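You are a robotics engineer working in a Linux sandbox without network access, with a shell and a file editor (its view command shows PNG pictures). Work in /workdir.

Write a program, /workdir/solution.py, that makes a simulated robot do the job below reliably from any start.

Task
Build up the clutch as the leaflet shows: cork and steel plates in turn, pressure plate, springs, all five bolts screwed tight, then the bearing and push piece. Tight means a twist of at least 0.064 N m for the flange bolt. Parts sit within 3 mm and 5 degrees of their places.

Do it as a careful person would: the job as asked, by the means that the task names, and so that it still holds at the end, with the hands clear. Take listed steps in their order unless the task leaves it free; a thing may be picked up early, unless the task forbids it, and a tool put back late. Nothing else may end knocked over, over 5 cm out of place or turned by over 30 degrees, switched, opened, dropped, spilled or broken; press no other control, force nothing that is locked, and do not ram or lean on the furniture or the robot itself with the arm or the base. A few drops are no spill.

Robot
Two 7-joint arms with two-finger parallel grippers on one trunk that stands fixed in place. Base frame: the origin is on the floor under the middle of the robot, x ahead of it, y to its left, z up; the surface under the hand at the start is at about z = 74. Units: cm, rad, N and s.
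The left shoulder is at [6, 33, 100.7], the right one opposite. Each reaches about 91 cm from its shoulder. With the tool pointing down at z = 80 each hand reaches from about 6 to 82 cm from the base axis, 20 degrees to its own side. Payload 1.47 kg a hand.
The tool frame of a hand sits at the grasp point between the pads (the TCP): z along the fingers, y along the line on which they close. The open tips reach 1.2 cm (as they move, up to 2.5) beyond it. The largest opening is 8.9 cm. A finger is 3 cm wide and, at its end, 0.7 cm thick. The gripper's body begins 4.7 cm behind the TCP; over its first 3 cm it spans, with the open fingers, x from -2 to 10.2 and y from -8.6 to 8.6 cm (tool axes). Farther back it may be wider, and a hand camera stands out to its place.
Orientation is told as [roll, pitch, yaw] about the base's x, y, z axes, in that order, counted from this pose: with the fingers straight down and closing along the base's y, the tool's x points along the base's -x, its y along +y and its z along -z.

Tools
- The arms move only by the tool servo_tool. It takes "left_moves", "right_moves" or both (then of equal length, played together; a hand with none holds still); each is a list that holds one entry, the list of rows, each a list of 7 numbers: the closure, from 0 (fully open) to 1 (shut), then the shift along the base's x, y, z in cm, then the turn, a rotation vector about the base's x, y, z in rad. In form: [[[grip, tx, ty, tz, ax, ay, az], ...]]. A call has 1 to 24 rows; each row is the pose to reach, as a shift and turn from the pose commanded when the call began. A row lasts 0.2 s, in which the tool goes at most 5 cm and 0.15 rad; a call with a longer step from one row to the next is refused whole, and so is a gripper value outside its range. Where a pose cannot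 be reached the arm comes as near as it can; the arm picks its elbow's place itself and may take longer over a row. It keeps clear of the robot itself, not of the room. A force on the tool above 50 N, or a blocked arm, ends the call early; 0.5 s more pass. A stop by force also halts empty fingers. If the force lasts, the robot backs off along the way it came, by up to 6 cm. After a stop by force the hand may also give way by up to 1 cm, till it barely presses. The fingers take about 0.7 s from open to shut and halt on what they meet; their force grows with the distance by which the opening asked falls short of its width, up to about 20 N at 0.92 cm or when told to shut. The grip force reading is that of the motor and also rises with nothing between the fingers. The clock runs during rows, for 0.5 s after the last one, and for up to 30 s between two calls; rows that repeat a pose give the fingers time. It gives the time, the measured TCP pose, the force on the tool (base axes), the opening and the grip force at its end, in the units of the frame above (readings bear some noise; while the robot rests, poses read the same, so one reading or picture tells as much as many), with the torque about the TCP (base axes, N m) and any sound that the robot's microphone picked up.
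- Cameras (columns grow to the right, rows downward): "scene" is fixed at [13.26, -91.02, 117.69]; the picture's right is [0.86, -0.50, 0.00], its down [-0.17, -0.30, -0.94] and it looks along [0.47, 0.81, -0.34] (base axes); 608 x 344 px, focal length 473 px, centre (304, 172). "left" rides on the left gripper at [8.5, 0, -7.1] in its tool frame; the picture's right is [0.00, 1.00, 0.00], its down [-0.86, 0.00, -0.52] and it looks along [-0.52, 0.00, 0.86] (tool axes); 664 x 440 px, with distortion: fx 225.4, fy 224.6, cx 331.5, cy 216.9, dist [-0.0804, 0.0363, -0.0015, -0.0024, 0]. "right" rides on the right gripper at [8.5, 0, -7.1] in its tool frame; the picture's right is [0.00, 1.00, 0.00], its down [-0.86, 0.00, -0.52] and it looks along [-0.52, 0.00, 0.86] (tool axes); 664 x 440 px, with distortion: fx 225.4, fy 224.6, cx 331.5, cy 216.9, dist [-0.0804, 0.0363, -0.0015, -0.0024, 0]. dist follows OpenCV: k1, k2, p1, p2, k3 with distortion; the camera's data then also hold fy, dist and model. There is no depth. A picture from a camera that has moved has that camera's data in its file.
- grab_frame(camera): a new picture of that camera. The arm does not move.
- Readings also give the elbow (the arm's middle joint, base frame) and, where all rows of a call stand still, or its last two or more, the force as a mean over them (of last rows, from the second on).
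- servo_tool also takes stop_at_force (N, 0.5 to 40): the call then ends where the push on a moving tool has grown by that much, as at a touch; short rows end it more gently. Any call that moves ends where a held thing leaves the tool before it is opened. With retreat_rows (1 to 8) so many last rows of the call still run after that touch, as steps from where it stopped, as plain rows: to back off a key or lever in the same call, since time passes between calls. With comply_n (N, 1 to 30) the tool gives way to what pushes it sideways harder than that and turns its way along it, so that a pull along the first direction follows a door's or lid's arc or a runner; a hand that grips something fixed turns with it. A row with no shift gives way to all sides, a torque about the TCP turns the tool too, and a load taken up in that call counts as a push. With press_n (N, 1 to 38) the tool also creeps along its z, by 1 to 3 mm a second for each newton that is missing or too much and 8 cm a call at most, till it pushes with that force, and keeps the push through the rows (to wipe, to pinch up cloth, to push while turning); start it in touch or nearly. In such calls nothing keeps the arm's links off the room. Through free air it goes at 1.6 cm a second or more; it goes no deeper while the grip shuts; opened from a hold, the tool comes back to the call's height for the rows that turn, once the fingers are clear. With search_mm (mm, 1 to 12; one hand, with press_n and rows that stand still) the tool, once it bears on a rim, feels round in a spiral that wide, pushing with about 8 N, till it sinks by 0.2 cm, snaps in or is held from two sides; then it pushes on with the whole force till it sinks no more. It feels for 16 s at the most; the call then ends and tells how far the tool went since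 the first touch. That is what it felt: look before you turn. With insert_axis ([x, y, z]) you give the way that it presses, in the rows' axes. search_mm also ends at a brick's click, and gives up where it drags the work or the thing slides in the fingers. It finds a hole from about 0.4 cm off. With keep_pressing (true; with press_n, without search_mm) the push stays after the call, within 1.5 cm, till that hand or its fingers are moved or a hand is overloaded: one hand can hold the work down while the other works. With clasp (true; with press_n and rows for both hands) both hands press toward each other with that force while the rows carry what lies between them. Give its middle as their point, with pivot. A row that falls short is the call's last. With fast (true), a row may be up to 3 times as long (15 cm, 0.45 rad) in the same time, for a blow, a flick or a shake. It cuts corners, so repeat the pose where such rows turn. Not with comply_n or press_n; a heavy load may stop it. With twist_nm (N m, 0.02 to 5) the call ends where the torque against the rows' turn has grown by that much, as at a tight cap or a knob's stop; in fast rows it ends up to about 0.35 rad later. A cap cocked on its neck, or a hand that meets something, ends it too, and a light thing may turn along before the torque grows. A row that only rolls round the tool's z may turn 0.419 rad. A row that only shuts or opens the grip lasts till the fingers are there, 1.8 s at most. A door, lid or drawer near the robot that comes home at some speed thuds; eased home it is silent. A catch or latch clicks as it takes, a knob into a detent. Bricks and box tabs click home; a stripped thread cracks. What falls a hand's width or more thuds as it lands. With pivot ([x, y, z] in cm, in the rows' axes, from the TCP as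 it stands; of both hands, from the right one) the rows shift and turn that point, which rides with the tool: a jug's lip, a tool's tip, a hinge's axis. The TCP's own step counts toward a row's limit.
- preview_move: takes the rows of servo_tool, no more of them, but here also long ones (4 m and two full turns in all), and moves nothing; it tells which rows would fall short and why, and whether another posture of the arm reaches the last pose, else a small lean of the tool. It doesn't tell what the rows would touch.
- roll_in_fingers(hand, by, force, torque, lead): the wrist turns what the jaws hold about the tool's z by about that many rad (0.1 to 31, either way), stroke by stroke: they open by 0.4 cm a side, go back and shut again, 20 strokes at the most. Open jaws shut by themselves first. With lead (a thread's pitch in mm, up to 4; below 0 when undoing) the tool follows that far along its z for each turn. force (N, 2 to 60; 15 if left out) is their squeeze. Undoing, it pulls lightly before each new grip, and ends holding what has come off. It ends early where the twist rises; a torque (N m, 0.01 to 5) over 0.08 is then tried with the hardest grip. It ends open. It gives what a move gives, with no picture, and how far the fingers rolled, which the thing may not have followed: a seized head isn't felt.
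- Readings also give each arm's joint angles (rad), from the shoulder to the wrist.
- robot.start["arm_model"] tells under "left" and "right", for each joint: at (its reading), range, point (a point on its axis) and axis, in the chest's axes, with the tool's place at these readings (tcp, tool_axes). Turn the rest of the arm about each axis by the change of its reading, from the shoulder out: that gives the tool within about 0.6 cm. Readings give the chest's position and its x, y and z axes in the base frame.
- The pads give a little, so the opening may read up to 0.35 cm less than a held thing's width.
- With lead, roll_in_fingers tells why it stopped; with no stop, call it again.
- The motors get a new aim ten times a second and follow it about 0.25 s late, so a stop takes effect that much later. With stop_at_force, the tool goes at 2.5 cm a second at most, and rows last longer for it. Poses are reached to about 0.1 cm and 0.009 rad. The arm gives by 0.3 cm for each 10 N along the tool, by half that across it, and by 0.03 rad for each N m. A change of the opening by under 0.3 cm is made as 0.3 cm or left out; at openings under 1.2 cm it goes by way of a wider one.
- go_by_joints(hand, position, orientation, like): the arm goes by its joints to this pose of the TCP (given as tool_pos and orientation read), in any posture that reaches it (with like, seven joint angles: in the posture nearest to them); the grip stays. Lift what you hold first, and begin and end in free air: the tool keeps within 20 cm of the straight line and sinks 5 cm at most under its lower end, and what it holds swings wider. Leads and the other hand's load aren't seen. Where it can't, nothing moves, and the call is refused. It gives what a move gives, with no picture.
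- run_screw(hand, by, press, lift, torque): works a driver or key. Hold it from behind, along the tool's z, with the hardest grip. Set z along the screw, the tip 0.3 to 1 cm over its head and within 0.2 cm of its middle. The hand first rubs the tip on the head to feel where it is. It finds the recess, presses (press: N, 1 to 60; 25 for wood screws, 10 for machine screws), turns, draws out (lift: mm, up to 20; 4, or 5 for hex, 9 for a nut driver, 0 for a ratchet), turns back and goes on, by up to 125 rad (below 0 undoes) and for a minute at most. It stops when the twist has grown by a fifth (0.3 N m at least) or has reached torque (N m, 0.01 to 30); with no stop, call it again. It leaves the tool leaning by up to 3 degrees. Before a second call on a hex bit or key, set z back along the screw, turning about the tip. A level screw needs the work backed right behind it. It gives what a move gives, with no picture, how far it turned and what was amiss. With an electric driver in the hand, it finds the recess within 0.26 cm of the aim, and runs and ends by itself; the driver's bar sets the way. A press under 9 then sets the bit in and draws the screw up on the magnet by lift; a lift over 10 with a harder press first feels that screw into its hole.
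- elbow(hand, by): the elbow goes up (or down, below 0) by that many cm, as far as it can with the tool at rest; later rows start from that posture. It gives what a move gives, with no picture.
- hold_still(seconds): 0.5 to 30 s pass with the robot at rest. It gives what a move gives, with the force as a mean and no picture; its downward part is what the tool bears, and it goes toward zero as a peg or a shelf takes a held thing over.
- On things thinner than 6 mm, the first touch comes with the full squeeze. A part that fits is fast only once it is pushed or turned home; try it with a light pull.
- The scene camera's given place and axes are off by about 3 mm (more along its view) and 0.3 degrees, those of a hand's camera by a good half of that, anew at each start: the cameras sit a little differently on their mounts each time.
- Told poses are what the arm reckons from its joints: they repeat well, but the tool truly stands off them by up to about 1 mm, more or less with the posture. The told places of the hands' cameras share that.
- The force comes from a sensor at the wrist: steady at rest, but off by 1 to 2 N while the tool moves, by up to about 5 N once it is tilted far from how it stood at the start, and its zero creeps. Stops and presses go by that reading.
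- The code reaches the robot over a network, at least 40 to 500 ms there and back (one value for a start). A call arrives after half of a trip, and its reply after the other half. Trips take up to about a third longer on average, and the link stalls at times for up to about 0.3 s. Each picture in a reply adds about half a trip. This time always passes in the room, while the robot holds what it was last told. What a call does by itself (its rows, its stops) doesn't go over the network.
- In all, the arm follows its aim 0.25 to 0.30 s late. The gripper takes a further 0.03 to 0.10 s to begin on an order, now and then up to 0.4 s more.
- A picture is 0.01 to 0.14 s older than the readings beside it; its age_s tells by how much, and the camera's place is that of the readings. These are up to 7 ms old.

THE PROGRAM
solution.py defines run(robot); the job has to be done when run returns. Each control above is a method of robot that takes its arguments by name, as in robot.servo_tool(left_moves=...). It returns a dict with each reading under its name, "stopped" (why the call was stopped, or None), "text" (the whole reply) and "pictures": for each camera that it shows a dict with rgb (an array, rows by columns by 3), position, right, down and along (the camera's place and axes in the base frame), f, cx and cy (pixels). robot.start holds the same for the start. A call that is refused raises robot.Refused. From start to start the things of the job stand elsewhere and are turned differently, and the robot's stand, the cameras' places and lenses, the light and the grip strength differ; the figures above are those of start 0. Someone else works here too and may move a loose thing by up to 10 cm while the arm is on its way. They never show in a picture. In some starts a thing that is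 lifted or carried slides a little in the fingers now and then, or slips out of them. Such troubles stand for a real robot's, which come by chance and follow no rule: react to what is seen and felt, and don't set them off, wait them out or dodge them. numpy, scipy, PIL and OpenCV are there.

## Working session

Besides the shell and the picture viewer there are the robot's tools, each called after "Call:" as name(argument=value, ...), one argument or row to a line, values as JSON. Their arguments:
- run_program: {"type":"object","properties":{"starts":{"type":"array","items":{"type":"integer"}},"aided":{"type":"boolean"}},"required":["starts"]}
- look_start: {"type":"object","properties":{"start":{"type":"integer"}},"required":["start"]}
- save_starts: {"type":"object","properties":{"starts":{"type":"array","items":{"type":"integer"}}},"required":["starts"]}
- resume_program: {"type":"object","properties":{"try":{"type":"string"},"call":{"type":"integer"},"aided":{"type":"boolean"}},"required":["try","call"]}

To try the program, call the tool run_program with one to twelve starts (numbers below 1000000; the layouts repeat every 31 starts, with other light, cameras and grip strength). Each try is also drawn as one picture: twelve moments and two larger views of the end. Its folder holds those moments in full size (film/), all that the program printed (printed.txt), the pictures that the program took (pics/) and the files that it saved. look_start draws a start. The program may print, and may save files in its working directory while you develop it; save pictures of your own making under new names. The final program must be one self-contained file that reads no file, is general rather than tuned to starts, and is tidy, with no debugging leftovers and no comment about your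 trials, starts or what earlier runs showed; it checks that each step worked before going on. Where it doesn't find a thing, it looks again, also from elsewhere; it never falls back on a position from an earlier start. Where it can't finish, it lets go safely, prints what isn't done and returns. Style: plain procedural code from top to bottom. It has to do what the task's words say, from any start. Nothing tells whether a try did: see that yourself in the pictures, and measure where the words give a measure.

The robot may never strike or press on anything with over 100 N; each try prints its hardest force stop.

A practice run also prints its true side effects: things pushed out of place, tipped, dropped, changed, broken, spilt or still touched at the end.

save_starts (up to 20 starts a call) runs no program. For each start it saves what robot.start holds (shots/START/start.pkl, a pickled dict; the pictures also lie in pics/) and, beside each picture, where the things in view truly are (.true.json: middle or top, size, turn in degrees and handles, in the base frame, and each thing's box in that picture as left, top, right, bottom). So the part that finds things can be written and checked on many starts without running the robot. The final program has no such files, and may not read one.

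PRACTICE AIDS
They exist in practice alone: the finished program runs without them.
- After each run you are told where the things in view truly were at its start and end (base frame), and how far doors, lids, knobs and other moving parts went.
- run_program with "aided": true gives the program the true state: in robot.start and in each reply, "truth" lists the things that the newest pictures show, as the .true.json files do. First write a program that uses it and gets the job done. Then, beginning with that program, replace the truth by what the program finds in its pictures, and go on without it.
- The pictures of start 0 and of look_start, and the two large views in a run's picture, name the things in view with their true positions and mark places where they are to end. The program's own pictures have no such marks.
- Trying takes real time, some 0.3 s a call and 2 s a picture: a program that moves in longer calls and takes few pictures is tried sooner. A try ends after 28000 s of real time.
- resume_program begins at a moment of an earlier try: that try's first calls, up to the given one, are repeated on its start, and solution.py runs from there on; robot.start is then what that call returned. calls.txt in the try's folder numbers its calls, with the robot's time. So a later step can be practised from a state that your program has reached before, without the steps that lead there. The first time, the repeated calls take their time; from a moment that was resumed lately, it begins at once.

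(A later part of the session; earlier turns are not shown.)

Call:
run_program(
  starts=[112,113,114,115,116,117,118,119,120,121,122,123],
  aided=true,
)

```text
start 112: the program ran to its end; ended at 749 s after 390 calls; force stops 0; side effects: none; picture: runs/033_start112/film.png
truly, at the start (base frame, cm): cork friction plate middle [45.6, 6.6, 75.5], turned -88.0 degrees; steel clutch plate middle [52.4, -34.7, 75.5], turned -77.0 degrees; cork friction plate middle [45.0, 22.6, 75.5], turned -62.0 degrees; steel clutch plate middle [53.0, -50.6, 75.5], turned -55.0 degrees; cork friction plate middle [71.5, 4.0, 75.5], turned -38.0 degrees; steel clutch plate middle [71.3, -51.2, 75.5], turned -38.0 degrees; cork friction plate middle [71.5, 20.0, 75.5], turned -12.0 degrees; pressure plate middle [71.5, -34.0, 75.6], turned -73.0 degrees; clutch spring middle [63.5, -0.9, 74.7], turned -71.0 degrees; clutch spring middle [78.8, -45.5, 75.6], turned -43.0 degrees; clutch spring middle [45.7, -24.6, 75.6], turned 55.0 degrees; clutch spring middle [59.5, -5.3, 75.6], turned 40.0 degrees; clutch spring middle [46.3, -4.5, 75.6], turned 86.0 degrees; release bearing middle [77.0, 8.8, 75.2], turned -76.0 degrees; push piece middle [77.0, -19.0, 75.4], turned -90.0 degrees; flange bolt middle [69.0, -7.0, 75.5], turned -90.0 degrees
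truly, at the end (base frame, cm): cork friction plate middle [34.9, -1.4, 74.1], turned -78.0 degrees; steel clutch plate middle [50.4, -14.8, 79.3], turned -28.0 degrees; cork friction plate middle [56.5, -15.0, 78.1], turned -90.0 degrees; steel clutch plate middle [53.0, -50.6, 75.5], turned -55.0 degrees; cork friction plate middle [71.5, 4.0, 75.5], turned -38.0 degrees; steel clutch plate middle [71.3, -51.2, 75.5], turned -38.0 degrees; cork friction plate middle [71.5, 20.0, 75.5], turned -12.0 degrees; pressure plate middle [71.5, -34.0, 75.6], turned -73.0 degrees; clutch spring middle [63.5, -0.9, 74.7], turned -71.0 degrees; clutch spring middle [78.8, -45.5, 75.6], turned -43.0 degrees; clutch spring middle [59.5, -5.3, 75.6], turned 40.0 degrees; clutch spring middle [46.3, -4.5, 75.6], turned 86.0 degrees; release bearing middle [77.0, 8.8, 75.2], turned -76.0 degrees; push piece middle [77.0, -19.0, 75.4], turned -90.0 degrees; flange bolt middle [69.0, -7.0, 75.5], turned -90.0 degrees; flange bolt middle [36.5, 10.4, 74.9], turned 6.0 degrees
Setback: a place is out of reach
Setback: test drop
Setback: there is no room to grip the bolt
Setback: the bolt is not where it was
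Setback: the steel that fell is not to be seen
Setback: there is no room to grip the push piece
Setback: the bolt is not where it was
Not done: steel, cork, steel, cork, steel, cork, plate, spring, spring, spring, spring, spring, bolt, bolt, bolt, bolt, bolt, bearing, push piece

start 113: the program ran to its end; ended at 827 s after 475 calls; force stops 0; side effects: none; picture: runs/033_start113/film.png
truly, at the start (base frame, cm): cork friction plate middle [41.4, 2.1, 75.5], turned -106.0 degrees; steel clutch plate middle [53.8, -35.1, 75.5], turned -93.0 degrees; cork friction plate middle [45.7, 17.5, 75.5], turned -80.0 degrees; steel clutch plate middle [49.8, -50.6, 75.5], turned -71.0 degrees; cork friction plate middle [71.5, 4.0, 75.5], turned -38.0 degrees; steel clutch plate middle [78.2, -49.8, 75.5], turned -19.0 degrees; cork friction plate middle [71.5, 20.0, 75.5], turned -12.0 degrees; pressure plate middle [70.1, -34.9, 75.6], turned -87.0 degrees; clutch spring middle [81.1, 11.7, 75.6], turned 88.0 degrees; clutch spring middle [64.6, 8.3, 75.6], turned 32.0 degrees; clutch spring middle [59.2, -33.7, 77.2], turned -88.0 degrees; clutch spring middle [61.5, -30.5, 75.6], turned 80.0 degrees; clutch spring middle [48.9, -49.8, 76.1], turned 129.0 degrees; release bearing middle [41.3, -17.5, 74.5], turned 93.0 degrees; push piece middle [65.9, -20.3, 75.2], turned -172.0 degrees; flange bolt middle [58.0, -1.0, 74.9], turned 23.0 degrees
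truly, at the end (base frame, cm): cork friction plate middle [41.4, 2.1, 75.5], turned -106.0 degrees; steel clutch plate middle [53.8, -35.1, 75.5], turned -93.0 degrees; cork friction plate middle [56.5, -15.0, 78.1], turned 0.0 degrees; steel clutch plate middle [49.8, -50.6, 75.5], turned -71.0 degrees; cork friction plate middle [71.5, 4.0, 75.5], turned -38.0 degrees; steel clutch plate middle [63.4, -11.7, 78.5], turned 81.0 degrees; cork friction plate middle [71.5, 20.0, 75.5], turned -12.0 degrees; pressure plate middle [70.1, -34.9, 75.6], turned -87.0 degrees; clutch spring middle [81.1, 11.7, 75.6], turned 88.0 degrees; clutch spring middle [64.6, 8.3, 75.6], turned 32.0 degrees; clutch spring middle [59.2, -33.7, 77.2], turned -88.0 degrees; clutch spring middle [61.5, -30.5, 75.6], turned 80.0 degrees; clutch spring middle [48.9, -49.8, 76.1], turned 129.0 degrees; release bearing middle [41.3, -17.5, 74.5], turned 93.0 degrees; push piece middle [38.6, -11.1, 75.3], turned -51.0 degrees; flange bolt middle [58.0, -1.0, 74.9], turned 23.0 degrees
Setback: test drop
Setback: the cork that fell is not to be seen
Setback: test drop
Setback: there is no room to grip the push piece
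Setback: the steel that fell is not to be seen
Setback: the push piece slipped out
Setback: there is no room to grip the bolt
Setback: there is no room to grip the bolt
Not done: steel, cork, steel, cork, steel, cork, plate, spring, spring, spring, spring, spring, bolt, bolt, bolt, bolt, bolt, bearing, push piece

start 114: the program ran to its end; ended at 1070 s after 491 calls; force stops 0; side effects: none; picture: runs/033_start114/film.png
truly, at the start (base frame, cm): cork friction plate middle [45.4, 3.6, 75.5], turned -66.0 degrees; steel clutch plate middle [54.2, -35.9, 75.5], turned -91.0 degrees; cork friction plate middle [39.0, 18.3, 75.5], turned -40.0 degrees; steel clutch plate middle [50.8, -51.5, 75.5], turned -69.0 degrees; cork friction plate middle [65.0, 11.2, 75.5], turned -28.0 degrees; steel clutch plate middle [73.4, -52.7, 75.5], turned -36.0 degrees; cork friction plate middle [62.3, 26.9, 75.5], turned -2.0 degrees; pressure plate middle [71.5, -34.0, 75.6], turned -73.0 degrees; clutch spring middle [68.1, 1.9, 74.7], turned -174.0 degrees; clutch spring middle [46.9, 4.1, 76.1], turned -111.0 degrees; clutch spring middle [54.4, -36.3, 76.1], turned -39.0 degrees; clutch spring middle [55.8, 14.2, 74.7], turned 82.0 degrees; clutch spring middle [46.2, -36.2, 74.7], turned 83.0 degrees; release bearing middle [44.4, -0.4, 76.1], turned 79.0 degrees; push piece middle [46.8, -12.4, 75.2], turned 48.0 degrees; flange bolt middle [69.0, -7.0, 75.5], turned -90.0 degrees
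truly, at the end (base frame, cm): cork friction plate middle [45.4, 3.6, 75.5], turned -66.0 degrees; steel clutch plate middle [56.5, -14.9, 78.4], turned 150.0 degrees; cork friction plate middle [39.0, 18.3, 75.5], turned -40.0 degrees; steel clutch plate middle [50.8, -51.5, 75.5], turned -69.0 degrees; cork friction plate middle [56.5, -15.0, 78.1], turned -45.0 degrees; steel clutch plate middle [73.4, -52.7, 75.5], turned -36.0 degrees; cork friction plate middle [52.4, -19.0, 79.3], turned 24.0 degrees; pressure plate middle [71.5, -34.0, 75.6], turned -73.0 degrees; clutch spring middle [68.1, 1.9, 74.7], turned -174.0 degrees; clutch spring middle [46.9, 4.1, 76.1], turned -111.0 degrees; clutch spring middle [54.4, -36.3, 76.1], turned -39.0 degrees; clutch spring middle [55.8, 14.2, 74.7], turned 82.0 degrees; clutch spring middle [46.2, -36.2, 74.7], turned 83.0 degrees; release bearing middle [44.4, -0.4, 76.1], turned 79.0 degrees; push piece middle [46.8, -12.4, 75.2], turned 48.0 degrees; flange bolt middle [69.0, -7.0, 75.5], turned -90.0 degrees
Setback: test drop
Setback: test drop
Setback: test drop
Setback: the hand did not get there
Setback: the hand did not get there
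Setback: the hand did not get there
Setback: the hand did not get there
Setback: the hand did not get there
Setback: the hand did not get there
Not done: cork, steel, cork, steel, cork, plate, spring, spring, spring, spring, spring, bolt, bolt, bolt, bolt, bolt, bearing, push piece

start 115: the program ran to its end; ended at 1093 s after 633 calls; force stops 0; side effects: none; picture: runs/033_start115/film.png
truly, at the start (base frame, cm): cork friction plate middle [52.4, 21.0, 75.5], turned -87.0 degrees; steel clutch plate middle [47.9, -19.4, 75.5], turned -69.0 degrees; cork friction plate middle [51.6, 36.9, 75.5], turned -61.0 degrees; steel clutch plate middle [50.6, -35.2, 75.5], turned -47.0 degrees; cork friction plate middle [68.4, 21.8, 75.5], turned -35.0 degrees; steel clutch plate middle [73.3, -36.9, 75.5], turned -29.0 degrees; cork friction plate middle [67.6, 37.8, 75.5], turned -9.0 degrees; pressure plate middle [70.0, -19.1, 75.6], turned -74.0 degrees; clutch spring middle [52.2, 34.9, 75.2], turned -145.0 degrees; clutch spring middle [68.4, 29.7, 76.1], turned 118.0 degrees; clutch spring middle [58.9, 24.8, 75.6], turned 88.0 degrees; clutch spring middle [53.7, -15.1, 75.6], turned -75.0 degrees; clutch spring middle [68.3, -37.1, 77.2], turned -4.0 degrees; release bearing middle [81.1, -24.7, 74.5], turned -170.0 degrees; push piece middle [76.2, -4.0, 75.4], turned -92.0 degrees; flange bolt middle [68.6, 8.3, 75.5], turned -92.0 degrees
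truly, at the end (base frame, cm): cork friction plate middle [56.6, 0.0, 78.1], turned -45.0 degrees; steel clutch plate middle [56.0, -7.9, 77.9], turned -51.0 degrees; cork friction plate middle [36.1, 0.2, 74.1], turned -128.0 degrees; steel clutch plate middle [56.4, 0.2, 80.3], turned 29.0 degrees; cork friction plate middle [39.2, 13.5, 74.1], turned -34.0 degrees; steel clutch plate middle [73.3, -36.9, 75.5], turned -29.0 degrees; cork friction plate middle [67.6, 37.8, 75.5], turned -9.0 degrees; pressure plate middle [70.0, -19.1, 75.6], turned -74.0 degrees; clutch spring middle [52.2, 34.9, 75.2], turned -145.0 degrees; clutch spring middle [68.4, 29.7, 76.1], turned 118.0 degrees; clutch spring middle [58.9, 24.8, 75.6], turned 88.0 degrees; clutch spring middle [53.7, -15.1, 75.6], turned -75.0 degrees; clutch spring middle [68.3, -37.1, 77.2], turned -4.0 degrees; release bearing middle [81.1, -24.7, 74.5], turned -170.0 degrees; push piece middle [76.2, -4.0, 75.4], turned -92.0 degrees; flange bolt middle [68.6, 8.3, 75.5], turned -92.0 degrees
Setback: test drop
Setback: test drop
Setback: the steel that fell is not to be seen
Setback: the steel that fell is not to be seen
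Setback: the steel that fell is not to be seen
Setback: test drop
Setback: the cork does not go in
Setback: the cork that fell is not to be seen
Setback: the cork that fell is not to be seen
Setback: the cork has moved
Setback: the cork does not go in
Not done: cork, steel, cork, steel, cork, plate, spring, spring, spring, spring, spring, bolt, bolt, bolt, bolt, bolt, bearing, push piece

start 116: the program ran to its end; ended at 1014 s after 573 calls; force stops 0; side effects: none; picture: runs/033_start116/film.png
truly, at the start (base frame, cm): cork friction plate middle [50.2, 7.3, 75.5], turned -87.0 degrees; steel clutch plate middle [48.9, -35.5, 75.5], turned -73.0 degrees; cork friction plate middle [49.3, 23.3, 75.5], turned -61.0 degrees; steel clutch plate middle [50.7, -51.4, 75.5], turned -51.0 degrees; cork friction plate middle [71.5, 4.5, 75.5], turned -36.0 degrees; steel clutch plate middle [77.1, -49.8, 75.5], turned -8.0 degrees; cork friction plate middle [71.0, 20.5, 75.5], turned -10.0 degrees; pressure plate middle [71.5, -34.0, 75.6], turned -73.0 degrees; clutch spring middle [76.0, -22.1, 77.0], turned -11.0 degrees; clutch spring middle [71.4, -4.0, 75.5], turned 54.0 degrees; clutch spring middle [53.8, -29.2, 74.7], turned 91.0 degrees; clutch spring middle [52.1, -38.3, 77.1], turned -78.0 degrees; clutch spring middle [76.4, -8.6, 77.0], turned 100.0 degrees; release bearing middle [69.6, 15.9, 76.2], turned 167.0 degrees; push piece middle [41.0, -14.1, 75.2], turned 17.0 degrees; flange bolt middle [69.0, -7.0, 75.5], turned -90.0 degrees
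truly, at the end (base frame, cm): cork friction plate middle [50.2, 7.3, 75.5], turned -87.0 degrees; steel clutch plate middle [48.9, -35.5, 75.5], turned -73.0 degrees; cork friction plate middle [56.5, -15.0, 78.1], turned 0.0 degrees; steel clutch plate middle [56.5, -15.0, 78.4], turned 0.0 degrees; cork friction plate middle [56.6, -15.0, 78.6], turned 135.0 degrees; steel clutch plate middle [47.9, -18.3, 77.8], turned 55.0 degrees; cork friction plate middle [71.0, 20.5, 75.5], turned -10.0 degrees; pressure plate middle [62.8, -30.2, 75.6], turned -73.0 degrees; clutch spring middle [71.4, -4.0, 75.5], turned 54.0 degrees; clutch spring middle [53.8, -29.2, 74.7], turned 91.0 degrees; clutch spring middle [52.1, -38.3, 77.1], turned -78.0 degrees; clutch spring middle [76.4, -8.6, 77.0], turned 100.0 degrees; release bearing middle [69.6, 15.9, 76.2], turned 167.0 degrees; push piece middle [41.0, -14.1, 75.2], turned 17.0 degrees; flange bolt middle [69.0, -7.0, 75.5], turned -90.0 degrees; flange bolt middle [69.0, -11.0, 75.5], turned -90.0 degrees
Setback: test drop
Setback: test drop
Setback: test drop
Setback: test drop
Setback: there is no room to grip the bolt
Setback: there is no room to grip the bolt
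Setback: there is no room to grip the bolt
Setback: there is no room to grip the bolt
Setback: there is no room to grip the bolt
Setback: there is no room to grip the bolt
Not done: steel, cork, steel, cork, plate, spring, spring, spring, spring, spring, bolt, bolt, bolt, bolt, bolt, bearing, push piece

start 117: the program ran to its end; ended at 1008 s after 527 calls; force stops 0; side effects: none; picture: runs/033_start117/film.png
truly, at the start (base frame, cm): cork friction plate middle [50.3, 14.7, 75.5], turned -94.0 degrees; steel clutch plate middle [51.1, -24.6, 75.5], turned -88.0 degrees; cork friction plate middle [51.5, 30.6, 75.5], turned -68.0 degrees; steel clutch plate middle [48.7, -40.5, 75.5], turned -66.0 degrees; cork friction plate middle [71.5, 14.0, 75.5], turned -38.0 degrees; steel clutch plate middle [68.7, -41.8, 75.5], turned -37.0 degrees; cork friction plate middle [71.5, 30.0, 75.5], turned -12.0 degrees; pressure plate middle [71.5, -24.0, 75.6], turned -73.0 degrees; clutch spring middle [71.3, 32.4, 75.2], turned 91.0 degrees; clutch spring middle [44.4, 23.3, 75.6], turned 104.0 degrees; clutch spring middle [70.6, 14.3, 75.2], turned -151.0 degrees; clutch spring middle [55.6, -32.6, 75.6], turned 164.0 degrees; clutch spring middle [51.2, 15.7, 76.1], turned 157.0 degrees; release bearing middle [60.1, 9.4, 74.5], turned 94.0 degrees; push piece middle [77.0, -9.0, 75.4], turned -90.0 degrees; flange bolt middle [69.0, 3.0, 75.5], turned -90.0 degrees
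truly, at the end (base frame, cm): cork friction plate middle [56.5, -5.0, 78.6], turned 134.0 degrees; cork friction plate middle [56.5, -5.0, 79.5], turned -45.0 degrees; steel clutch plate middle [56.5, -5.0, 79.3], turned -30.0 degrees; cork friction plate middle [56.5, -5.0, 79.1], turned -90.0 degrees; cork friction plate middle [56.5, -5.0, 78.1], turned 135.0 degrees; pressure plate middle [56.5, -5.0, 80.7], turned -18.0 degrees; clutch spring middle [71.3, 32.4, 75.2], turned 91.0 degrees; clutch spring middle [44.4, 23.3, 75.6], turned 104.0 degrees; clutch spring middle [70.6, 14.3, 75.2], turned -151.0 degrees; clutch spring middle [55.6, -32.6, 75.6], turned 164.0 degrees; push piece middle [77.2, -8.8, 75.4], turned -89.0 degrees; flange bolt middle [69.1, 3.1, 75.5], turned -90.0 degrees; flange bolt middle [69.2, -0.9, 75.5], turned -88.0 degrees; flange bolt middle [44.2, -6.3, 74.9], turned -52.0 degrees; flange bolt middle [69.3, -8.8, 75.5], turned -69.0 degrees; flange bolt middle [65.5, 0.1, 74.9], turned 18.0 degrees
Setback: test drop
Setback: test drop
Setback: test drop
Setback: the cork that fell is not to be seen
Setback: test drop
Setback: test drop
The clutch is built up.

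start 118: the program ran to its end; ended at 1093 s after 633 calls; force stops 0; side effects: none; picture: runs/033_start118/film.png
truly, at the start (base frame, cm): cork friction plate middle [47.9, 22.6, 75.5], turned -110.0 degrees; steel clutch plate middle [54.6, -20.0, 75.5], turned -87.0 degrees; cork friction plate middle [53.4, 37.6, 75.5], turned -84.0 degrees; steel clutch plate middle [52.5, -35.9, 75.5], turned -65.0 degrees; cork friction plate middle [71.5, 19.0, 75.5], turned -38.0 degrees; steel clutch plate middle [73.3, -36.4, 75.5], turned -39.0 degrees; cork friction plate middle [71.5, 35.0, 75.5], turned -12.0 degrees; pressure plate middle [71.5, -19.0, 75.6], turned -73.0 degrees; clutch spring middle [70.5, 20.4, 75.2], turned 22.0 degrees; clutch spring middle [61.3, 7.4, 75.5], turned -107.0 degrees; clutch spring middle [49.2, 9.4, 75.6], turned -31.0 degrees; clutch spring middle [59.9, -13.9, 75.6], turned 125.0 degrees; clutch spring middle [50.4, -23.7, 77.2], turned -89.0 degrees; release bearing middle [63.7, -7.1, 75.6], turned 26.0 degrees; push piece middle [51.2, -9.8, 75.2], turned -100.0 degrees; flange bolt middle [69.0, 8.0, 75.5], turned -90.0 degrees
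truly, at the end (base frame, cm): cork friction plate middle [56.5, 0.0, 78.1], turned -45.0 degrees; steel clutch plate middle [56.6, -0.1, 78.8], turned -30.0 degrees; cork friction plate middle [53.4, 37.6, 75.5], turned -84.0 degrees; cork friction plate middle [56.6, 0.0, 78.6], turned 135.0 degrees; steel clutch plate middle [41.7, 1.2, 74.1], turned -21.0 degrees; cork friction plate middle [56.6, 0.0, 79.1], turned 45.0 degrees; pressure plate middle [71.5, -19.0, 75.6], turned -73.0 degrees; clutch spring middle [70.5, 20.4, 75.2], turned 22.0 degrees; clutch spring middle [61.1, 6.6, 75.5], turned -127.0 degrees; clutch spring middle [49.2, 9.4, 75.6], turned -31.0 degrees; clutch spring middle [59.9, -13.9, 75.6], turned 125.0 degrees; clutch spring middle [41.3, 0.8, 75.6], turned -50.0 degrees; release bearing middle [63.7, -7.1, 75.6], turned 26.0 degrees; push piece middle [51.2, -11.1, 74.8], turned 162.0 degrees; flange bolt middle [69.0, 8.0, 75.5], turned -90.0 degrees; flange bolt middle [69.0, 4.0, 75.5], turned -90.0 degrees
Setback: test drop
Setback: test drop
Setback: test drop
Setback: test drop
Setback: the grip on the steel failed
Setback: the grip on the steel failed
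Setback: the grip on the steel failed
Setback: the grip on the steel failed
Setback: the grip on the steel failed
Not done: steel, cork, plate, spring, spring, spring, spring, spring, bolt, bolt, bolt, bolt, bolt, bearing, push piece

start 119: the program ran to its end; ended at 919 s after 544 calls; force stops 0; side effects: none; picture: runs/033_start119/film.png
truly, at the start (base frame, cm): cork friction plate middle [49.6, 10.1, 75.5], turned -96.0 degrees; steel clutch plate middle [50.5, -28.8, 75.5], turned -93.0 degrees; cork friction plate middle [51.2, 26.1, 75.5], turned -70.0 degrees; steel clutch plate middle [46.6, -44.3, 75.5], turned -71.0 degrees; cork friction plate middle [70.9, 11.7, 75.5], turned -33.0 degrees; steel clutch plate middle [73.1, -45.2, 75.5], turned -31.0 degrees; cork friction plate middle [69.6, 27.6, 75.5], turned -7.0 degrees; pressure plate middle [66.5, -30.2, 75.6], turned -92.0 degrees; clutch spring middle [55.8, 17.4, 74.7], turned 147.0 degrees; clutch spring middle [59.0, 0.5, 75.6], turned 2.0 degrees; clutch spring middle [48.4, -37.8, 75.2], turned 75.0 degrees; clutch spring middle [71.3, -9.2, 77.0], turned 48.0 degrees; clutch spring middle [51.7, 5.5, 77.3], turned -85.0 degrees; release bearing middle [75.6, -2.0, 75.9], turned 54.0 degrees; push piece middle [47.1, -12.3, 75.2], turned 137.0 degrees; flange bolt middle [69.0, -2.0, 75.5], turned -90.0 degrees
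truly, at the end (base frame, cm): cork friction plate middle [56.6, -10.0, 79.5], turned 180.0 degrees; steel clutch plate middle [56.5, -9.9, 79.3], turned -120.0 degrees; cork friction plate middle [56.5, -10.0, 79.1], turned -45.0 degrees; cork friction plate middle [56.5, -10.0, 78.1], turned -135.0 degrees; cork friction plate middle [56.5, -10.0, 78.6], turned -45.0 degrees; pressure plate middle [56.5, -10.0, 80.7], turned 125.0 degrees; clutch spring middle [55.8, 17.4, 74.7], turned 147.0 degrees; clutch spring middle [59.4, 1.6, 74.7], turned -24.0 degrees; clutch spring middle [48.4, -37.8, 75.2], turned 75.0 degrees; clutch spring middle [71.3, -9.2, 77.0], turned 48.0 degrees; clutch spring middle [40.6, 0.7, 75.6], turned 10.0 degrees; release bearing middle [75.6, -2.0, 75.9], turned 54.0 degrees; push piece middle [47.1, -12.3, 75.2], turned 137.0 degrees; flange bolt middle [69.0, -2.0, 75.5], turned -90.0 degrees; flange bolt middle [41.8, -13.5, 74.9], turned -77.0 degrees; flange bolt middle [41.4, -6.1, 74.9], turned -101.0 degrees
Setback: test drop
Setback: the steel slipped out
Setback: test drop
Setback: test drop
Setback: the steel that fell is not to be seen
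Setback: test drop
The clutch is built up.

start 120: the program ran to its end; ended at 1058 s after 629 calls; force stops 0; side effects: none; picture: runs/033_start120/film.png
truly, at the start (base frame, cm): cork friction plate middle [58.0, 38.0, 75.5], turned -76.0 degrees; steel clutch plate middle [60.5, -4.0, 75.5], turned -79.0 degrees; cork friction plate middle [54.1, 53.5, 75.5], turned -50.0 degrees; steel clutch plate middle [60.5, -20.0, 75.5], turned -57.0 degrees; cork friction plate middle [76.5, 34.0, 75.5], turned -38.0 degrees; steel clutch plate middle [83.8, -20.8, 75.5], turned -33.0 degrees; cork friction plate middle [76.5, 50.0, 75.5], turned -12.0 degrees; pressure plate middle [76.5, -4.0, 75.6], turned -73.0 degrees; clutch spring middle [60.4, 6.7, 76.4], turned 151.0 degrees; clutch spring middle [61.7, -1.1, 76.1], turned 121.0 degrees; clutch spring middle [68.4, 26.6, 74.7], turned -179.0 degrees; clutch spring middle [83.6, -21.9, 75.2], turned 141.0 degrees; clutch spring middle [66.9, 0.3, 74.7], turned 118.0 degrees; release bearing middle [77.5, 31.6, 75.0], turned -123.0 degrees; push piece middle [61.4, 24.2, 75.2], turned -73.0 degrees; flange bolt middle [64.0, 5.4, 74.9], turned 176.0 degrees
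truly, at the end (base frame, cm): cork friction plate middle [61.4, 15.0, 78.1], turned -180.0 degrees; steel clutch plate middle [40.1, 0.8, 74.1], turned -62.0 degrees; cork friction plate middle [44.9, 17.9, 75.1], turned -82.0 degrees; steel clutch plate middle [61.4, 15.0, 78.4], turned -150.0 degrees; cork friction plate middle [61.5, 15.0, 78.6], turned -90.0 degrees; cork friction plate middle [76.5, 50.0, 75.5], turned -12.0 degrees; pressure plate middle [76.5, -4.0, 75.6], turned -73.0 degrees; clutch spring middle [60.4, 6.7, 76.4], turned 151.0 degrees; clutch spring middle [61.7, -1.1, 76.1], turned 121.0 degrees; clutch spring middle [70.0, 30.2, 74.7], turned 67.0 degrees; clutch spring middle [66.9, 0.3, 74.7], turned 118.0 degrees; release bearing middle [77.5, 31.6, 75.0], turned -123.0 degrees; push piece middle [61.4, 24.2, 75.2], turned -73.0 degrees; flange bolt middle [64.0, 5.4, 74.9], turned 176.0 degrees; flange bolt middle [51.2, 25.6, 74.9], turned -159.0 degrees; flange bolt middle [86.6, -9.0, 74.9], turned 62.0 degrees
Setback: test drop
Setback: a place is out of reach
Setback: the grip on the steel failed
Setback: test drop
Setback: the grip on the steel failed
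Setback: the grip on the steel failed
Setback: the grip on the steel failed
Setback: the grip on the steel failed
Setback: the grip on the steel failed
Setback: the grip on the steel failed
Setback: the grip on the steel failed
Not done: steel, cork, steel, cork, plate, spring, spring, spring, spring, spring, bolt, bolt, bolt, bolt, bolt, bearing, push piece

start 121: the program ran to its end; ended at 1120 s after 643 calls; force stops 0; side effects: none; picture: runs/033_start121/film.png
truly, at the start (base frame, cm): cork friction plate middle [60.3, 2.3, 75.5], turned -90.0 degrees; steel clutch plate middle [51.1, -34.9, 75.5], turned -60.0 degrees; cork friction plate middle [60.3, 18.3, 75.5], turned -64.0 degrees; steel clutch plate middle [56.2, -50.0, 75.5], turned -38.0 degrees; cork friction plate middle [76.5, 4.0, 75.5], turned -38.0 degrees; steel clutch plate middle [83.3, -51.2, 75.5], turned -32.0 degrees; cork friction plate middle [76.5, 20.0, 75.5], turned -12.0 degrees; pressure plate middle [76.1, -34.3, 75.6], turned -79.0 degrees; clutch spring middle [76.0, 28.6, 74.7], turned -64.0 degrees; clutch spring middle [76.5, 17.5, 75.2], turned -35.0 degrees; clutch spring middle [59.3, -42.8, 74.7], turned 146.0 degrees; clutch spring middle [55.1, -4.8, 74.7], turned -69.0 degrees; clutch spring middle [62.0, -25.7, 74.7], turned -178.0 degrees; release bearing middle [75.8, 1.8, 75.0], turned 84.0 degrees; push piece middle [70.6, -10.5, 75.2], turned 105.0 degrees; flange bolt middle [43.6, -4.4, 74.9], turned 116.0 degrees
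truly, at the end (base frame, cm): cork friction plate middle [61.4, -15.0, 78.1], turned 0.0 degrees; steel clutch plate middle [68.1, -20.2, 78.2], turned -48.0 degrees; cork friction plate middle [48.8, -9.2, 75.1], turned 142.0 degrees; steel clutch plate middle [62.1, -16.1, 81.0], turned 27.0 degrees; cork friction plate middle [62.3, -14.0, 81.3], turned 32.0 degrees; steel clutch plate middle [83.3, -51.2, 75.5], turned -32.0 degrees; cork friction plate middle [76.5, 20.0, 75.5], turned -12.0 degrees; pressure plate middle [76.1, -34.3, 75.6], turned -79.0 degrees; clutch spring middle [76.0, 28.6, 74.7], turned -64.0 degrees; clutch spring middle [76.5, 17.5, 75.2], turned -35.0 degrees; clutch spring middle [59.3, -42.8, 74.7], turned 146.0 degrees; clutch spring middle [55.2, -4.9, 74.7], turned -67.0 degrees; clutch spring middle [62.0, -25.7, 74.7], turned -178.0 degrees; release bearing middle [75.8, 1.8, 75.0], turned 84.0 degrees; push piece middle [70.6, -10.5, 75.2], turned 105.0 degrees; flange bolt middle [43.0, -3.9, 74.9], turned 96.0 degrees
Setback: test drop
Setback: test drop
Setback: the steel that fell is not to be seen
Setback: the steel that fell is not to be seen
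Setback: the steel that fell is not to be seen
Setback: test drop
Setback: the cork is not in its seat
Setback: the grip on the cork failed
Setback: the grip on the cork failed
Setback: the cork slipped out
Setback: the grip on the cork failed
Not done: cork, steel, cork, steel, cork, plate, spring, spring, spring, spring, spring, bolt, bolt, bolt, bolt, bolt, bearing, push piece

start 122: the program ran to its end; ended at 1065 s after 580 calls; force stops 0; side effects: none; picture: runs/033_start122/film.png
truly, at the start (base frame, cm): cork friction plate middle [53.4, 6.7, 75.5], turned -111.0 degrees; steel clutch plate middle [60.5, -34.0, 75.5], turned -79.0 degrees; cork friction plate middle [59.2, 21.7, 75.5], turned -85.0 degrees; steel clutch plate middle [60.5, -50.0, 75.5], turned -57.0 degrees; cork friction plate middle [76.4, 4.0, 75.5], turned -38.0 degrees; steel clutch plate middle [79.2, -49.8, 75.5], turned -25.0 degrees; cork friction plate middle [76.5, 20.0, 75.5], turned -12.0 degrees; pressure plate middle [76.5, -34.0, 75.6], turned -73.0 degrees; clutch spring middle [65.3, -33.0, 77.2], turned 101.0 degrees; clutch spring middle [77.9, 2.5, 75.8], turned -112.0 degrees; clutch spring middle [52.3, -32.0, 74.7], turned -95.0 degrees; clutch spring middle [55.8, -21.1, 76.4], turned 52.0 degrees; clutch spring middle [70.6, -14.0, 75.3], turned 40.0 degrees; release bearing middle [72.9, 16.4, 76.2], turned -68.0 degrees; push piece middle [71.0, -23.9, 75.2], turned -37.0 degrees; flange bolt middle [74.0, -7.0, 75.5], turned -90.0 degrees
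truly, at the end (base frame, cm): cork friction plate middle [61.6, -15.0, 78.6], turned 45.0 degrees; steel clutch plate middle [60.5, -34.0, 75.5], turned -79.0 degrees; cork friction plate middle [61.5, -14.9, 78.1], turned -45.0 degrees; steel clutch plate middle [58.9, -22.4, 78.4], turned 22.0 degrees; cork friction plate middle [40.3, 0.0, 74.1], turned -29.0 degrees; steel clutch plate middle [61.4, -15.0, 78.4], turned 0.0 degrees; cork friction plate middle [76.5, 20.0, 75.5], turned -12.0 degrees; pressure plate middle [76.5, -34.0, 75.6], turned -73.0 degrees; clutch spring middle [65.3, -33.0, 77.2], turned 101.0 degrees; clutch spring middle [77.9, 2.5, 75.8], turned -112.0 degrees; clutch spring middle [52.3, -32.0, 74.7], turned -95.0 degrees; clutch spring middle [56.0, -20.9, 76.4], turned 52.0 degrees; clutch spring middle [70.6, -14.0, 75.3], turned 40.0 degrees; release bearing middle [72.9, 16.4, 76.2], turned -68.0 degrees; push piece middle [71.0, -23.9, 75.2], turned -37.0 degrees; flange bolt middle [74.0, -7.0, 75.5], turned -90.0 degrees
Setback: a place is out of reach
Setback: test drop
Setback: the steel that fell is not to be seen
Setback: test drop
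Setback: the cork that fell is not to be seen
Setback: the cork that fell is not to be seen
Setback: the cork that fell is not to be seen
Setback: test drop
Setback: the steel that fell is not to be seen
Setback: the steel that fell is not to be seen
Setback: the steel that fell is not to be seen
Not done: steel, cork, steel, cork, plate, spring, spring, spring, spring, spring, bolt, bolt, bolt, bolt, bolt, bearing, push piece

start 123: the program ran to its end; ended at 984 s after 566 calls; force stops 0; side effects: none; picture: runs/033_start123/film.png
truly, at the start (base frame, cm): cork friction plate middle [57.6, 16.1, 75.5], turned -82.0 degrees; steel clutch plate middle [57.5, -24.6, 75.5], turned -80.0 degrees; cork friction plate middle [55.4, 31.9, 75.5], turned -56.0 degrees; steel clutch plate middle [57.3, -40.6, 75.5], turned -58.0 degrees; cork friction plate middle [75.9, 16.6, 75.5], turned -31.0 degrees; steel clutch plate middle [73.3, -40.8, 75.5], turned -36.0 degrees; cork friction plate middle [73.9, 32.4, 75.5], turned -5.0 degrees; pressure plate middle [76.5, -24.0, 75.6], turned -73.0 degrees; clutch spring middle [60.2, 7.3, 74.7], turned -173.0 degrees; clutch spring middle [74.6, 30.8, 75.2], turned -148.0 degrees; clutch spring middle [69.6, -10.0, 75.5], turned 165.0 degrees; clutch spring middle [65.5, -40.2, 74.7], turned 91.0 degrees; clutch spring middle [65.5, -44.2, 75.6], turned 99.0 degrees; release bearing middle [46.3, 4.7, 74.5], turned 90.0 degrees; push piece middle [70.9, -2.1, 75.2], turned 124.0 degrees; flange bolt middle [60.0, -14.9, 74.8], turned -94.0 degrees
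truly, at the end (base frame, cm): cork friction plate middle [61.5, -4.9, 78.6], turned -90.0 degrees; cork friction plate middle [61.4, -5.0, 79.5], turned -135.0 degrees; cork friction plate middle [61.5, -5.0, 78.1], turned 180.0 degrees; steel clutch plate middle [61.5, -5.0, 79.3], turned -90.0 degrees; cork friction plate middle [61.5, -5.0, 79.1], turned 0.0 degrees; pressure plate middle [61.5, -5.0, 80.7], turned -162.0 degrees; clutch spring middle [41.0, -0.2, 74.7], turned 102.0 degrees; clutch spring middle [74.6, 30.8, 75.2], turned -148.0 degrees; clutch spring middle [69.6, -10.0, 75.5], turned 165.0 degrees; clutch spring middle [65.5, -40.2, 74.7], turned 91.0 degrees; clutch spring middle [65.5, -44.2, 75.6], turned 99.0 degrees; release bearing middle [46.3, 4.7, 74.5], turned 90.0 degrees; push piece middle [70.9, -2.1, 75.2], turned 124.0 degrees; flange bolt middle [60.0, -14.9, 74.8], turned -94.0 degrees; flange bolt middle [47.9, -0.8, 74.9], turned 126.0 degrees; flange bolt middle [46.9, -6.2, 74.9], turned 134.0 degrees
Setback: test drop
Setback: test drop
Setback: test drop
Setback: test drop
Setback: test drop
Setback: the push piece is not where it was
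The clutch is built up.
```

```bash
cd /workdir/runs; cat /tmp/t5.log | tail -1; ls 033_start112 | head -30; for s in 112 113 114 115 116 ; do echo "#### $s"; grep -h -E "DROP|candidates|fallen|TRY|SETBACK|  rim|brown|shut" 033_start$s/*.txt --exclude=calls.txt | grep -v "^Setback" | sed -e 's/pic [0-9]*//' | cut -c1-170 | awk '/DROP/{f=1} f' | grep -v -E "TRY|shut|rim|brown" | head -24; done
```

```text
032_start123 118
calls.txt
film
film.png
log.txt
meta.pkl
pics
printed.txt
solution.py
state_0.pkl
state_1.pkl
#### 112
247 DROP steel [-5.56, 1.04, 0.0] TRUTH ['[-6.1, 0.2, 79.3] t45']
247 SETBACK test drop
298   candidates steel [ 50.3 -14.9  79.3] t45 f0.87 [ 50.3 -14.9  79.3] t45 f0.87 [ 60.  -15.1  79.9] t48 f0.49 [ 82.2 -26.   83. ] t42 f0.48 [ 54.3 -16.1  81.3] t15 f0.
298  fallen steel [50.33, -14.9, 79.25] tilt 45 yaw 9 fit 0.87  TRUTH [0.07, 0.1, 0.05] yaw -28 tilt 45
382 SETBACK there is no room to grip the bolt
436   candidates cork [34.8 -1.4 74.2] t0 f0.91 [ 50.4 -14.8  79.1] t47 f0.61 [ 50.4 -14.8  79.1] t47 f0.60 [ 56.2 -15.1  80.7] t1 f0.52 [ 56.2 -15.   80.9] t1 f0.49
436  fallen cork [34.82, -1.38, 74.17] tilt 0 yaw 12 fit 0.91  TRUTH [0.08, -0.02, -0.07] yaw -78 tilt 0
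436   candidates steel [ 50.3 -14.9  79.3] t45 f0.93 [ 50.3 -14.9  79.3] t45 f0.93 [ 50.3 -14.9  79.3] t45 f0.93 [ 56.3 -14.8  80.8] t2 f0.48 [ 50.8 -14.9  78.7] t42 f0.4
436  fallen steel [50.3, -14.88, 79.3] tilt 45 yaw 9 fit 0.93  TRUTH [0.1, 0.08, 0.0] yaw -28 tilt 45
475 SETBACK the bolt is not where it was
533   candidates cork [ 50.4 -14.7  79. ] t45 f0.67 [ 50.4 -14.7  79. ] t45 f0.66 [34.9 -2.  75. ] t3 f0.56 [ 56.4 -14.7  80.8] t1 f0.49 [ 56.5 -14.7  80.8] t1 f0.49
533  fallen cork [50.44, -14.75, 78.99] tilt 45 yaw -1 fit 0.67  
533   candidates steel [ 56.4 -14.7  80.7] t0 f0.48 [ 58.1 -14.   79.9] t44 f0.48 [ 60.1 -13.4  79.7] t60 f0.46 [ 59.3 -16.6  79.8] t47 f0.46 [ 59.3 -14.5  79.9] t48 f0.4
566 SETBACK the steel that fell is not to be seen
611   candidates cork [ 50.3 -15.   79.2] t46 f0.58 [ 50.3 -15.   79.2] t46 f0.59 [ 56.4 -15.2  80.8] t1 f0.52 [ 56.3 -15.2  80.8] t1 f0.51 [ 55.  -11.9  79.7] t54 f0.48
611   candidates steel [ 50.3 -14.9  79.3] t45 f0.85 [ 50.3 -14.9  79.3] t45 f0.85 [ 56.3 -15.3  81. ] t1 f0.50 [ 56.4 -15.3  80.8] t1 f0.49 [ 59.8 -14.5  79. ] t48 f0.48
611  fallen steel [50.33, -14.9, 79.28] tilt 45 yaw 9 fit 0.85  TRUTH [0.07, 0.1, 0.02] yaw -28 tilt 45
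652 SETBACK there is no room to grip the push piece
706   candidates cork [34.8 -1.4 74.2] t0 f0.95 [ 50.3 -14.9  79.2] t46 f0.56 [ 50.4 -14.9  79. ] t46 f0.56 [ 56.3 -14.9  80.7] t2 f0.51 [ 56.2 -14.9  80.7] t2 f0.46
706  fallen cork [34.8, -1.39, 74.2] tilt 0 yaw 11 fit 0.95  TRUTH [0.1, -0.01, -0.1] yaw -78 tilt 0
706   candidates steel [ 50.3 -14.9  79.3] t45 f0.94 [ 50.3 -14.9  79.3] t45 f0.94 [ 50.3 -14.9  79.3] t45 f0.94 [ 49.8 -14.9  79.9] t43 f0.50 [ 54.  -13.6  79.5] t54 f0.
706  fallen steel [50.3, -14.88, 79.28] tilt 45 yaw 9 fit 0.94  TRUTH [0.1, 0.08, 0.02] yaw -28 tilt 45
745 SETBACK the bolt is not where it was
#### 113
114 DROP cork [5.26, -1.04, 0.0] TRUTH ['[6.6, -0.4, 79.5] t43']
114 SETBACK test drop
159   candidates cork [ 56.3 -15.1  80.6] t0 f0.50 [ 56.2 -15.1  80.9] t0 f0.49 [ 55.9 -15.2  81.2] t2 f0.48 [ 57.2 -15.3  80.7] t0 f0.47 [ 56.2 -15.1  80.8] t1 f0.45
184 SETBACK the cork that fell is not to be seen
231   candidates cork [ 63.1 -15.5  79.5] t43 f0.76 [ 56.5 -14.7  80.8] t1 f0.52 [ 63.1 -15.5  79.5] t43 f0.77 [ 56.4 -11.6  79.9] t53 f0.49 [ 56.4 -14.8  80.7] t0 f0.47
231  fallen cork [63.06, -15.48, 79.52] tilt 43 yaw 17 fit 0.77  TRUTH [0.04, 0.08, -0.02] yaw -32 tilt 43
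312 DROP steel [5.51, 3.71, 0.0] TRUTH ['[6.9, 3.3, 78.5] t50']
312 SETBACK test drop
358   candidates steel [ 54.6 -14.8  81.3] t15 f0.47 [ 63.4 -11.7  78.5] t50 f0.86 [ 54.  -13.3  79.6] t41 f0.45 [ 56.2 -14.9  80.7] t0 f0.43 [ 56.5 -14.4  81. ] t0 f0.43
358  fallen steel [63.38, -11.7, 78.53] tilt 50 yaw 9 fit 0.86  TRUTH [0.02, 0.0, -0.03] yaw 82 tilt 50
434 SETBACK there is no room to grip the push piece
486   candidates steel [ 57.1 -18.5  79.1] t61 f0.46 [ 56.1 -15.1  80.9] t1 f0.44 [ 59.2 -12.5  79.7] t56 f0.45 [ 56.1 -15.1  80.9] t1 f0.44 [ 55.  -11.8  80.8] t43 f0.43
516 SETBACK the steel that fell is not to be seen
559   candidates steel [ 63.4 -11.7  78.5] t49 f0.84 [ 58.1 -14.3  81. ] t1 f0.45 [ 53.6 -14.2  80.3] t39 f0.48 [ 83.3 -24.4  83.5] t46 f0.44 [ 59.5 -12.   79.1] t65 f0.4
559  fallen steel [63.39, -11.74, 78.5] tilt 49 yaw 9 fit 0.84  TRUTH [0.01, 0.04, 0.0] yaw 82 tilt 50
622 SETBACK the push piece slipped out
671   candidates steel [ 63.4 -11.7  78.5] t50 f0.74 [ 56.4 -15.1  80.3] t3 f0.51 [ 63.4 -11.7  78.5] t50 f0.74 [ 54.6 -14.8  81.4] t17 f0.46 [ 59.  -12.9  79.8] t50 f0.4
671  fallen steel [63.38, -11.71, 78.54] tilt 50 yaw -20 fit 0.74  TRUTH [0.02, 0.01, -0.04] yaw 81 tilt 50
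739 SETBACK there is no room to grip the bolt
787   candidates steel [ 63.4 -11.8  78.5] t49 f0.85 [ 56.6 -14.5  80.7] t2 f0.46 [ 55.5 -12.   80.1] t70 f0.46 [ 56.4 -11.5  80.3] t52 f0.45 [ 57.7 -11.8  79.9] t49 f0.4
787  fallen steel [63.43, -11.76, 78.47] tilt 49 yaw 9 fit 0.85  TRUTH [-0.03, 0.06, 0.03] yaw 81 tilt 50
819 SETBACK there is no room to grip the bolt
#### 114
129 DROP cork [0.91, 6.36, 0.0] TRUTH ['[3.0, 7.0, 78.6] t44']
129 SETBACK test drop
187   candidates cork [59.7 -7.8 78.6] t44 f0.84 [59.7 -7.8 78.6] t44 f0.84 [ 56.1 -15.1  81. ] t2 f0.52 [ 56.1 -15.   81. ] t2 f0.51 [ 53.6 -15.8  80.2] t47 f0.50
187  fallen cork [59.69, -7.76, 78.6] tilt 44 yaw 15 fit 0.84  TRUTH [-0.09, -0.14, -0.0] yaw -65 tilt 44
319 DROP steel [-3.95, -1.48, 0.0] TRUTH ['[-8.8, -1.9, 78.0] t44']
319 SETBACK test drop
378   candidates steel [ 47.9 -16.8  78. ] t43 f0.88 [ 47.9 -16.8  78. ] t43 f0.88 [ 47.9 -16.8  78. ] t43 f0.88 [ 54.6 -18.2  79. ] t60 f0.49 [ 56.4 -15.2  80.8] t1 f0.4
378  fallen steel [47.89, -16.77, 77.98] tilt 43 yaw -2 fit 0.88  TRUTH [-0.09, -0.03, 0.02] yaw -42 tilt 44
466 DROP cork [-2.92, -3.16, 0.0] TRUTH ['[-4.2, -4.1, 79.3] t43']
466 SETBACK test drop
530   candidates cork [ 52.5 -18.9  79.2] t43 f0.80 [ 52.5 -18.9  79.2] t43 f0.79 [ 56.2 -15.   80.9] t1 f0.52 [ 56.3 -14.9  80.8] t1 f0.52 [ 56.6 -14.4  80.8] t0 f0.49
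530  fallen cork [52.54, -18.94, 79.24] tilt 43 yaw -15 fit 0.80  TRUTH [-0.14, -0.06, 0.06] yaw 24 tilt 43
572 SETBACK the hand did not get there
634   candidates cork [ 52.6 -18.9  79.2] t43 f0.76 [ 52.6 -18.9  79.2] t43 f0.76 [ 52.6 -18.9  79.2] t43 f0.77 [ 56.3 -15.   80.7] t1 f0.51 [ 56.4 -11.5  79.5] t60 f0.50
634  fallen cork [52.57, -18.93, 79.23] tilt 43 yaw -15 fit 0.77  TRUTH [-0.17, -0.07, 0.07] yaw 24 tilt 43
676 SETBACK the hand did not get there
735   candidates cork [ 52.6 -18.9  79.2] t43 f0.76 [ 52.5 -18.9  79.3] t43 f0.73 [ 56.4 -15.   80.9] t1 f0.55 [ 56.4 -15.   81. ] t1 f0.54 [ 56.5 -14.4  80.8] t1 f0.53
735  fallen cork [52.56, -18.92, 79.22] tilt 43 yaw -15 fit 0.76  TRUTH [-0.16, -0.08, 0.08] yaw 24 tilt 43
777 SETBACK the hand did not get there
837   candidates cork [ 52.6 -18.9  79.2] t43 f0.78 [ 52.6 -18.9  79.2] t43 f0.79 [ 56.2 -14.7  80.9] t2 f0.53 [ 56.2 -14.7  80.8] t1 f0.52 [ 55.7 -16.1  81.4] t17 f0.50
837  fallen cork [52.56, -18.95, 79.23] tilt 43 yaw 29 fit 0.79  TRUTH [-0.16, -0.05, 0.07] yaw 24 tilt 43
869 SETBACK the hand did not get there
932   candidates cork [ 52.5 -18.9  79.2] t43 f0.84 [ 52.5 -18.9  79.2] t43 f0.84 [ 56.7 -14.6  80.8] t1 f0.55 [ 56.6 -14.6  80.8] t1 f0.53 [ 56.6 -14.6  80.8] t1 f0.52
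932  fallen cork [52.54, -18.88, 79.24] tilt 43 yaw -15 fit 0.84  TRUTH [-0.14, -0.12, 0.06] yaw 24 tilt 43
#### 115
114 DROP cork [-2.51, 4.9, 0.0] TRUTH ['[-0.7, 9.2, 78.2] t40']
114 SETBACK test drop
165   candidates cork [55.9  9.1 78.2] t39 f0.70 [55.9  9.1 78.2] t39 f0.70 [56.4 -0.3 80.9] t1 f0.46 [73.4  2.3 75.5] t2 f0.44 [57.3  3.  79.5] t48 f0.44
165  fallen cork [55.88, 9.06, 78.17] tilt 39 yaw -4 fit 0.70  TRUTH [-0.08, 0.04, 0.03] yaw -2 tilt 40
237 DROP steel [-0.29, -4.58, 0.0] TRUTH ['[-0.1, -7.4, 78.1] t43']
237 SETBACK test drop
287   candidates steel [56.3 -0.6 80.9] t0 f0.48 [53.4  0.8 79.9] t47 f0.44 [82.2 10.7 83.3] t47 f0.44 [56.4 -0.5 80.9] t0 f0.43 [82.6 -8.  82.9] t45 f0.43
319 SETBACK the steel that fell is not to be seen
364   candidates steel [56.2 -0.7 80.9] t3 f0.49 [82.  -3.5 83.9] t46 f0.48 [82.2  8.1 83.9] t50 f0.48 [58.1  3.5 79.7] t59 f0.45 [56.2  0.4 80.7] t0 f0.45
393 SETBACK the steel that fell is not to be seen
445   candidates steel [56.3  0.2 80.8] t2 f0.48 [58.3 -1.5 79.9] t48 f0.47 [82.7 -0.7 82.9] t45 f0.44 [56.5 -0.5 81. ] t2 f0.43 [56.5  0.5 80.7] t1 f0.42
474 SETBACK the steel that fell is not to be seen
520   candidates steel [55.9 -7.4 78. ] t46 f0.44 [52.7  1.6 79.6] t59 f0.43 [53.8  2.  80.2] t55 f0.43 [60.1  0.  79.1] t48 f0.43 [53.4  1.6 79.4] t54 f0.43
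598 DROP cork [-3.43, 3.34, 0.0] TRUTH ['[-3.8, 3.8, 79.5] t45']
598 SETBACK test drop
648   candidates cork [52.7  3.7 79.5] t46 f0.69 [52.7  3.7 79.5] t46 f0.69 [56.3  0.5 80.7] t1 f0.45 [56.4  0.5 80.8] t2 f0.44 [54.3  2.9 79.6] t64 f0.44
648  fallen cork [52.69, 3.67, 79.49] tilt 46 yaw 4 fit 0.69  TRUTH [0.01, 0.03, 0.01] yaw -38 tilt 45
648   candidates steel [81.6  5.9 84.1] t47 f0.47 [81.8  8.4 84.1] t46 f0.43 [81.9  4.7 83.6] t53 f0.47 [58.8 -0.4 79.6] t53 f0.43 [81.8 10.2 84. ] t43 f0.42
713 SETBACK the cork does not go in
767   candidates cork [40.5 -1.8 74.9] t4 f0.50 [56.4 -0.3 81. ] t2 f0.48 [56.4 -0.3 81. ] t2 f0.46 [53.5  0.1 79.7] t53 f0.45 [58.8 -2.6 79.9] t53 f0.45
767   candidates steel [56.1 -1.9 81.4] t19 f0.45 [53.6  2.1 79.4] t68 f0.49 [56.4 -0.5 81. ] t0 f0.43 [54.8  1.2 80.8] t1 f0.42 [59.3  2.2 79.4] t53 f0.42
803 SETBACK the cork that fell is not to be seen
847   candidates cork [40.5 -2.5 75.4] t6 f0.56 [53.5  1.4 79.8] t66 f0.46 [73.3  2.2 75.6] t0 f0.45 [56.5 -0.4 80.9] t2 f0.43 [56.4 -0.2 80.8] t1 f0.42
847   candidates steel [55.1 -1.4 81.2] t17 f0.48 [56.2  0.4 81. ] t3 f0.47 [82.4  5.9 83.8] t48 f0.44 [53.2  1.8 79.2] t65 f0.42 [58.   2.4 79. ] t61 f0.41
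#### 116
119 DROP cork [0.14, 5.7, 0.0] TRUTH ['[-1.6, 8.2, 78.2] t41']
119 SETBACK test drop
164   candidates cork [54.8 -6.6 78.2] t41 f0.78 [54.8 -6.6 78.2] t41 f0.78 [ 55.9 -14.9  81.1] t2 f0.51 [ 56.5 -15.5  80.8] t2 f0.49 [ 56.2 -14.9  80.7] t1 f0.49
164  fallen cork [54.82, -6.58, 78.24] tilt 41 yaw -2 fit 0.78  TRUTH [0.08, -0.12, -0.04] yaw -99 tilt 41
242 DROP steel [4.04, 2.5, 0.0] TRUTH ['[4.2, 4.2, 79.2] t48']
242 SETBACK test drop
286   candidates steel [ 60.7 -10.6  79.2] t48 f0.85 [ 54.6 -14.7  81.1] t17 f0.46 [ 56.2 -15.   80.8] t4 f0.45 [ 58.2 -11.9  79.8] t49 f0.44 [ 56.4 -15.2  81. ] t0 f0.43
286  fallen steel [60.67, -10.59, 79.22] tilt 48 yaw 0 fit 0.85  TRUTH [0.03, -0.11, -0.02] yaw -11 tilt 48
366 DROP cork [-5.79, 1.79, 0.0] TRUTH ['[-8.5, 2.2, 78.1] t40']
366 SETBACK test drop
411   candidates cork [ 47.9 -12.6  78.2] t40 f0.90 [ 47.9 -12.6  78.2] t40 f0.90 [ 54.7 -15.5  80.9] t1 f0.48 [ 56.3 -14.5  80.9] t1 f0.45 [ 56.3 -14.5  80.8] t1 f0.45
411  fallen cork [47.88, -12.55, 78.15] tilt 40 yaw 0 fit 0.90  TRUTH [0.12, -0.15, -0.05] yaw -95 tilt 40
498 DROP steel [-4.16, -4.54, 0.0] TRUTH ['[-8.6, -3.4, 77.8] t40']
498 SETBACK test drop
545   candidates steel [ 47.9 -18.2  77.8] t40 f0.91 [ 47.9 -18.2  77.8] t40 f0.91 [ 56.4 -14.6  80.7] t1 f0.48 [ 56.4 -14.4  81. ] t0 f0.47 [ 55.9 -15.   81. ] t0 f0.45
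545  fallen steel [47.87, -18.19, 77.83] tilt 40 yaw -11 fit 0.91  TRUTH [0.03, -0.11, -0.03] yaw 55 tilt 40
580 SETBACK there is no room to grip the bolt
629   candidates steel [ 47.9 -18.2  77.9] t40 f0.90 [ 47.9 -18.2  77.9] t40 f0.90 [ 56.1 -15.1  80.9] t1 f0.45 [ 56.4 -14.4  81. ] t0 f0.44 [ 53.7 -13.   79.8] t46 f0.42
629  fallen steel [47.87, -18.15, 77.86] tilt 40 yaw -11 fit 0.90  TRUTH [0.03, -0.15, -0.06] yaw 55 tilt 40
665 SETBACK there is no room to grip the bolt
722   candidates steel [ 47.9 -18.2  77.8] t40 f0.93 [ 47.9 -18.2  77.8] t40 f0.93 [ 57.3 -17.9  80.1] t46 f0.44 [ 53.6 -13.   80. ] t47 f0.43 [ 57.  -15.4  80.8] t1 f0.4
722  fallen steel [47.89, -18.17, 77.76] tilt 40 yaw -11 fit 0.93  TRUTH [0.01, -0.13, 0.04] yaw 55 tilt 40
756 SETBACK there is no room to grip the bolt
807   candidates steel [ 47.9 -18.2  77.8] t40 f0.95 [ 47.9 -18.2  77.8] t40 f0.95 [ 57.1 -14.8  80.8] t1 f0.46 [ 56.5 -14.3  80.8] t3 f0.46 [ 56.5 -14.4  80.9] t1 f0.43
```

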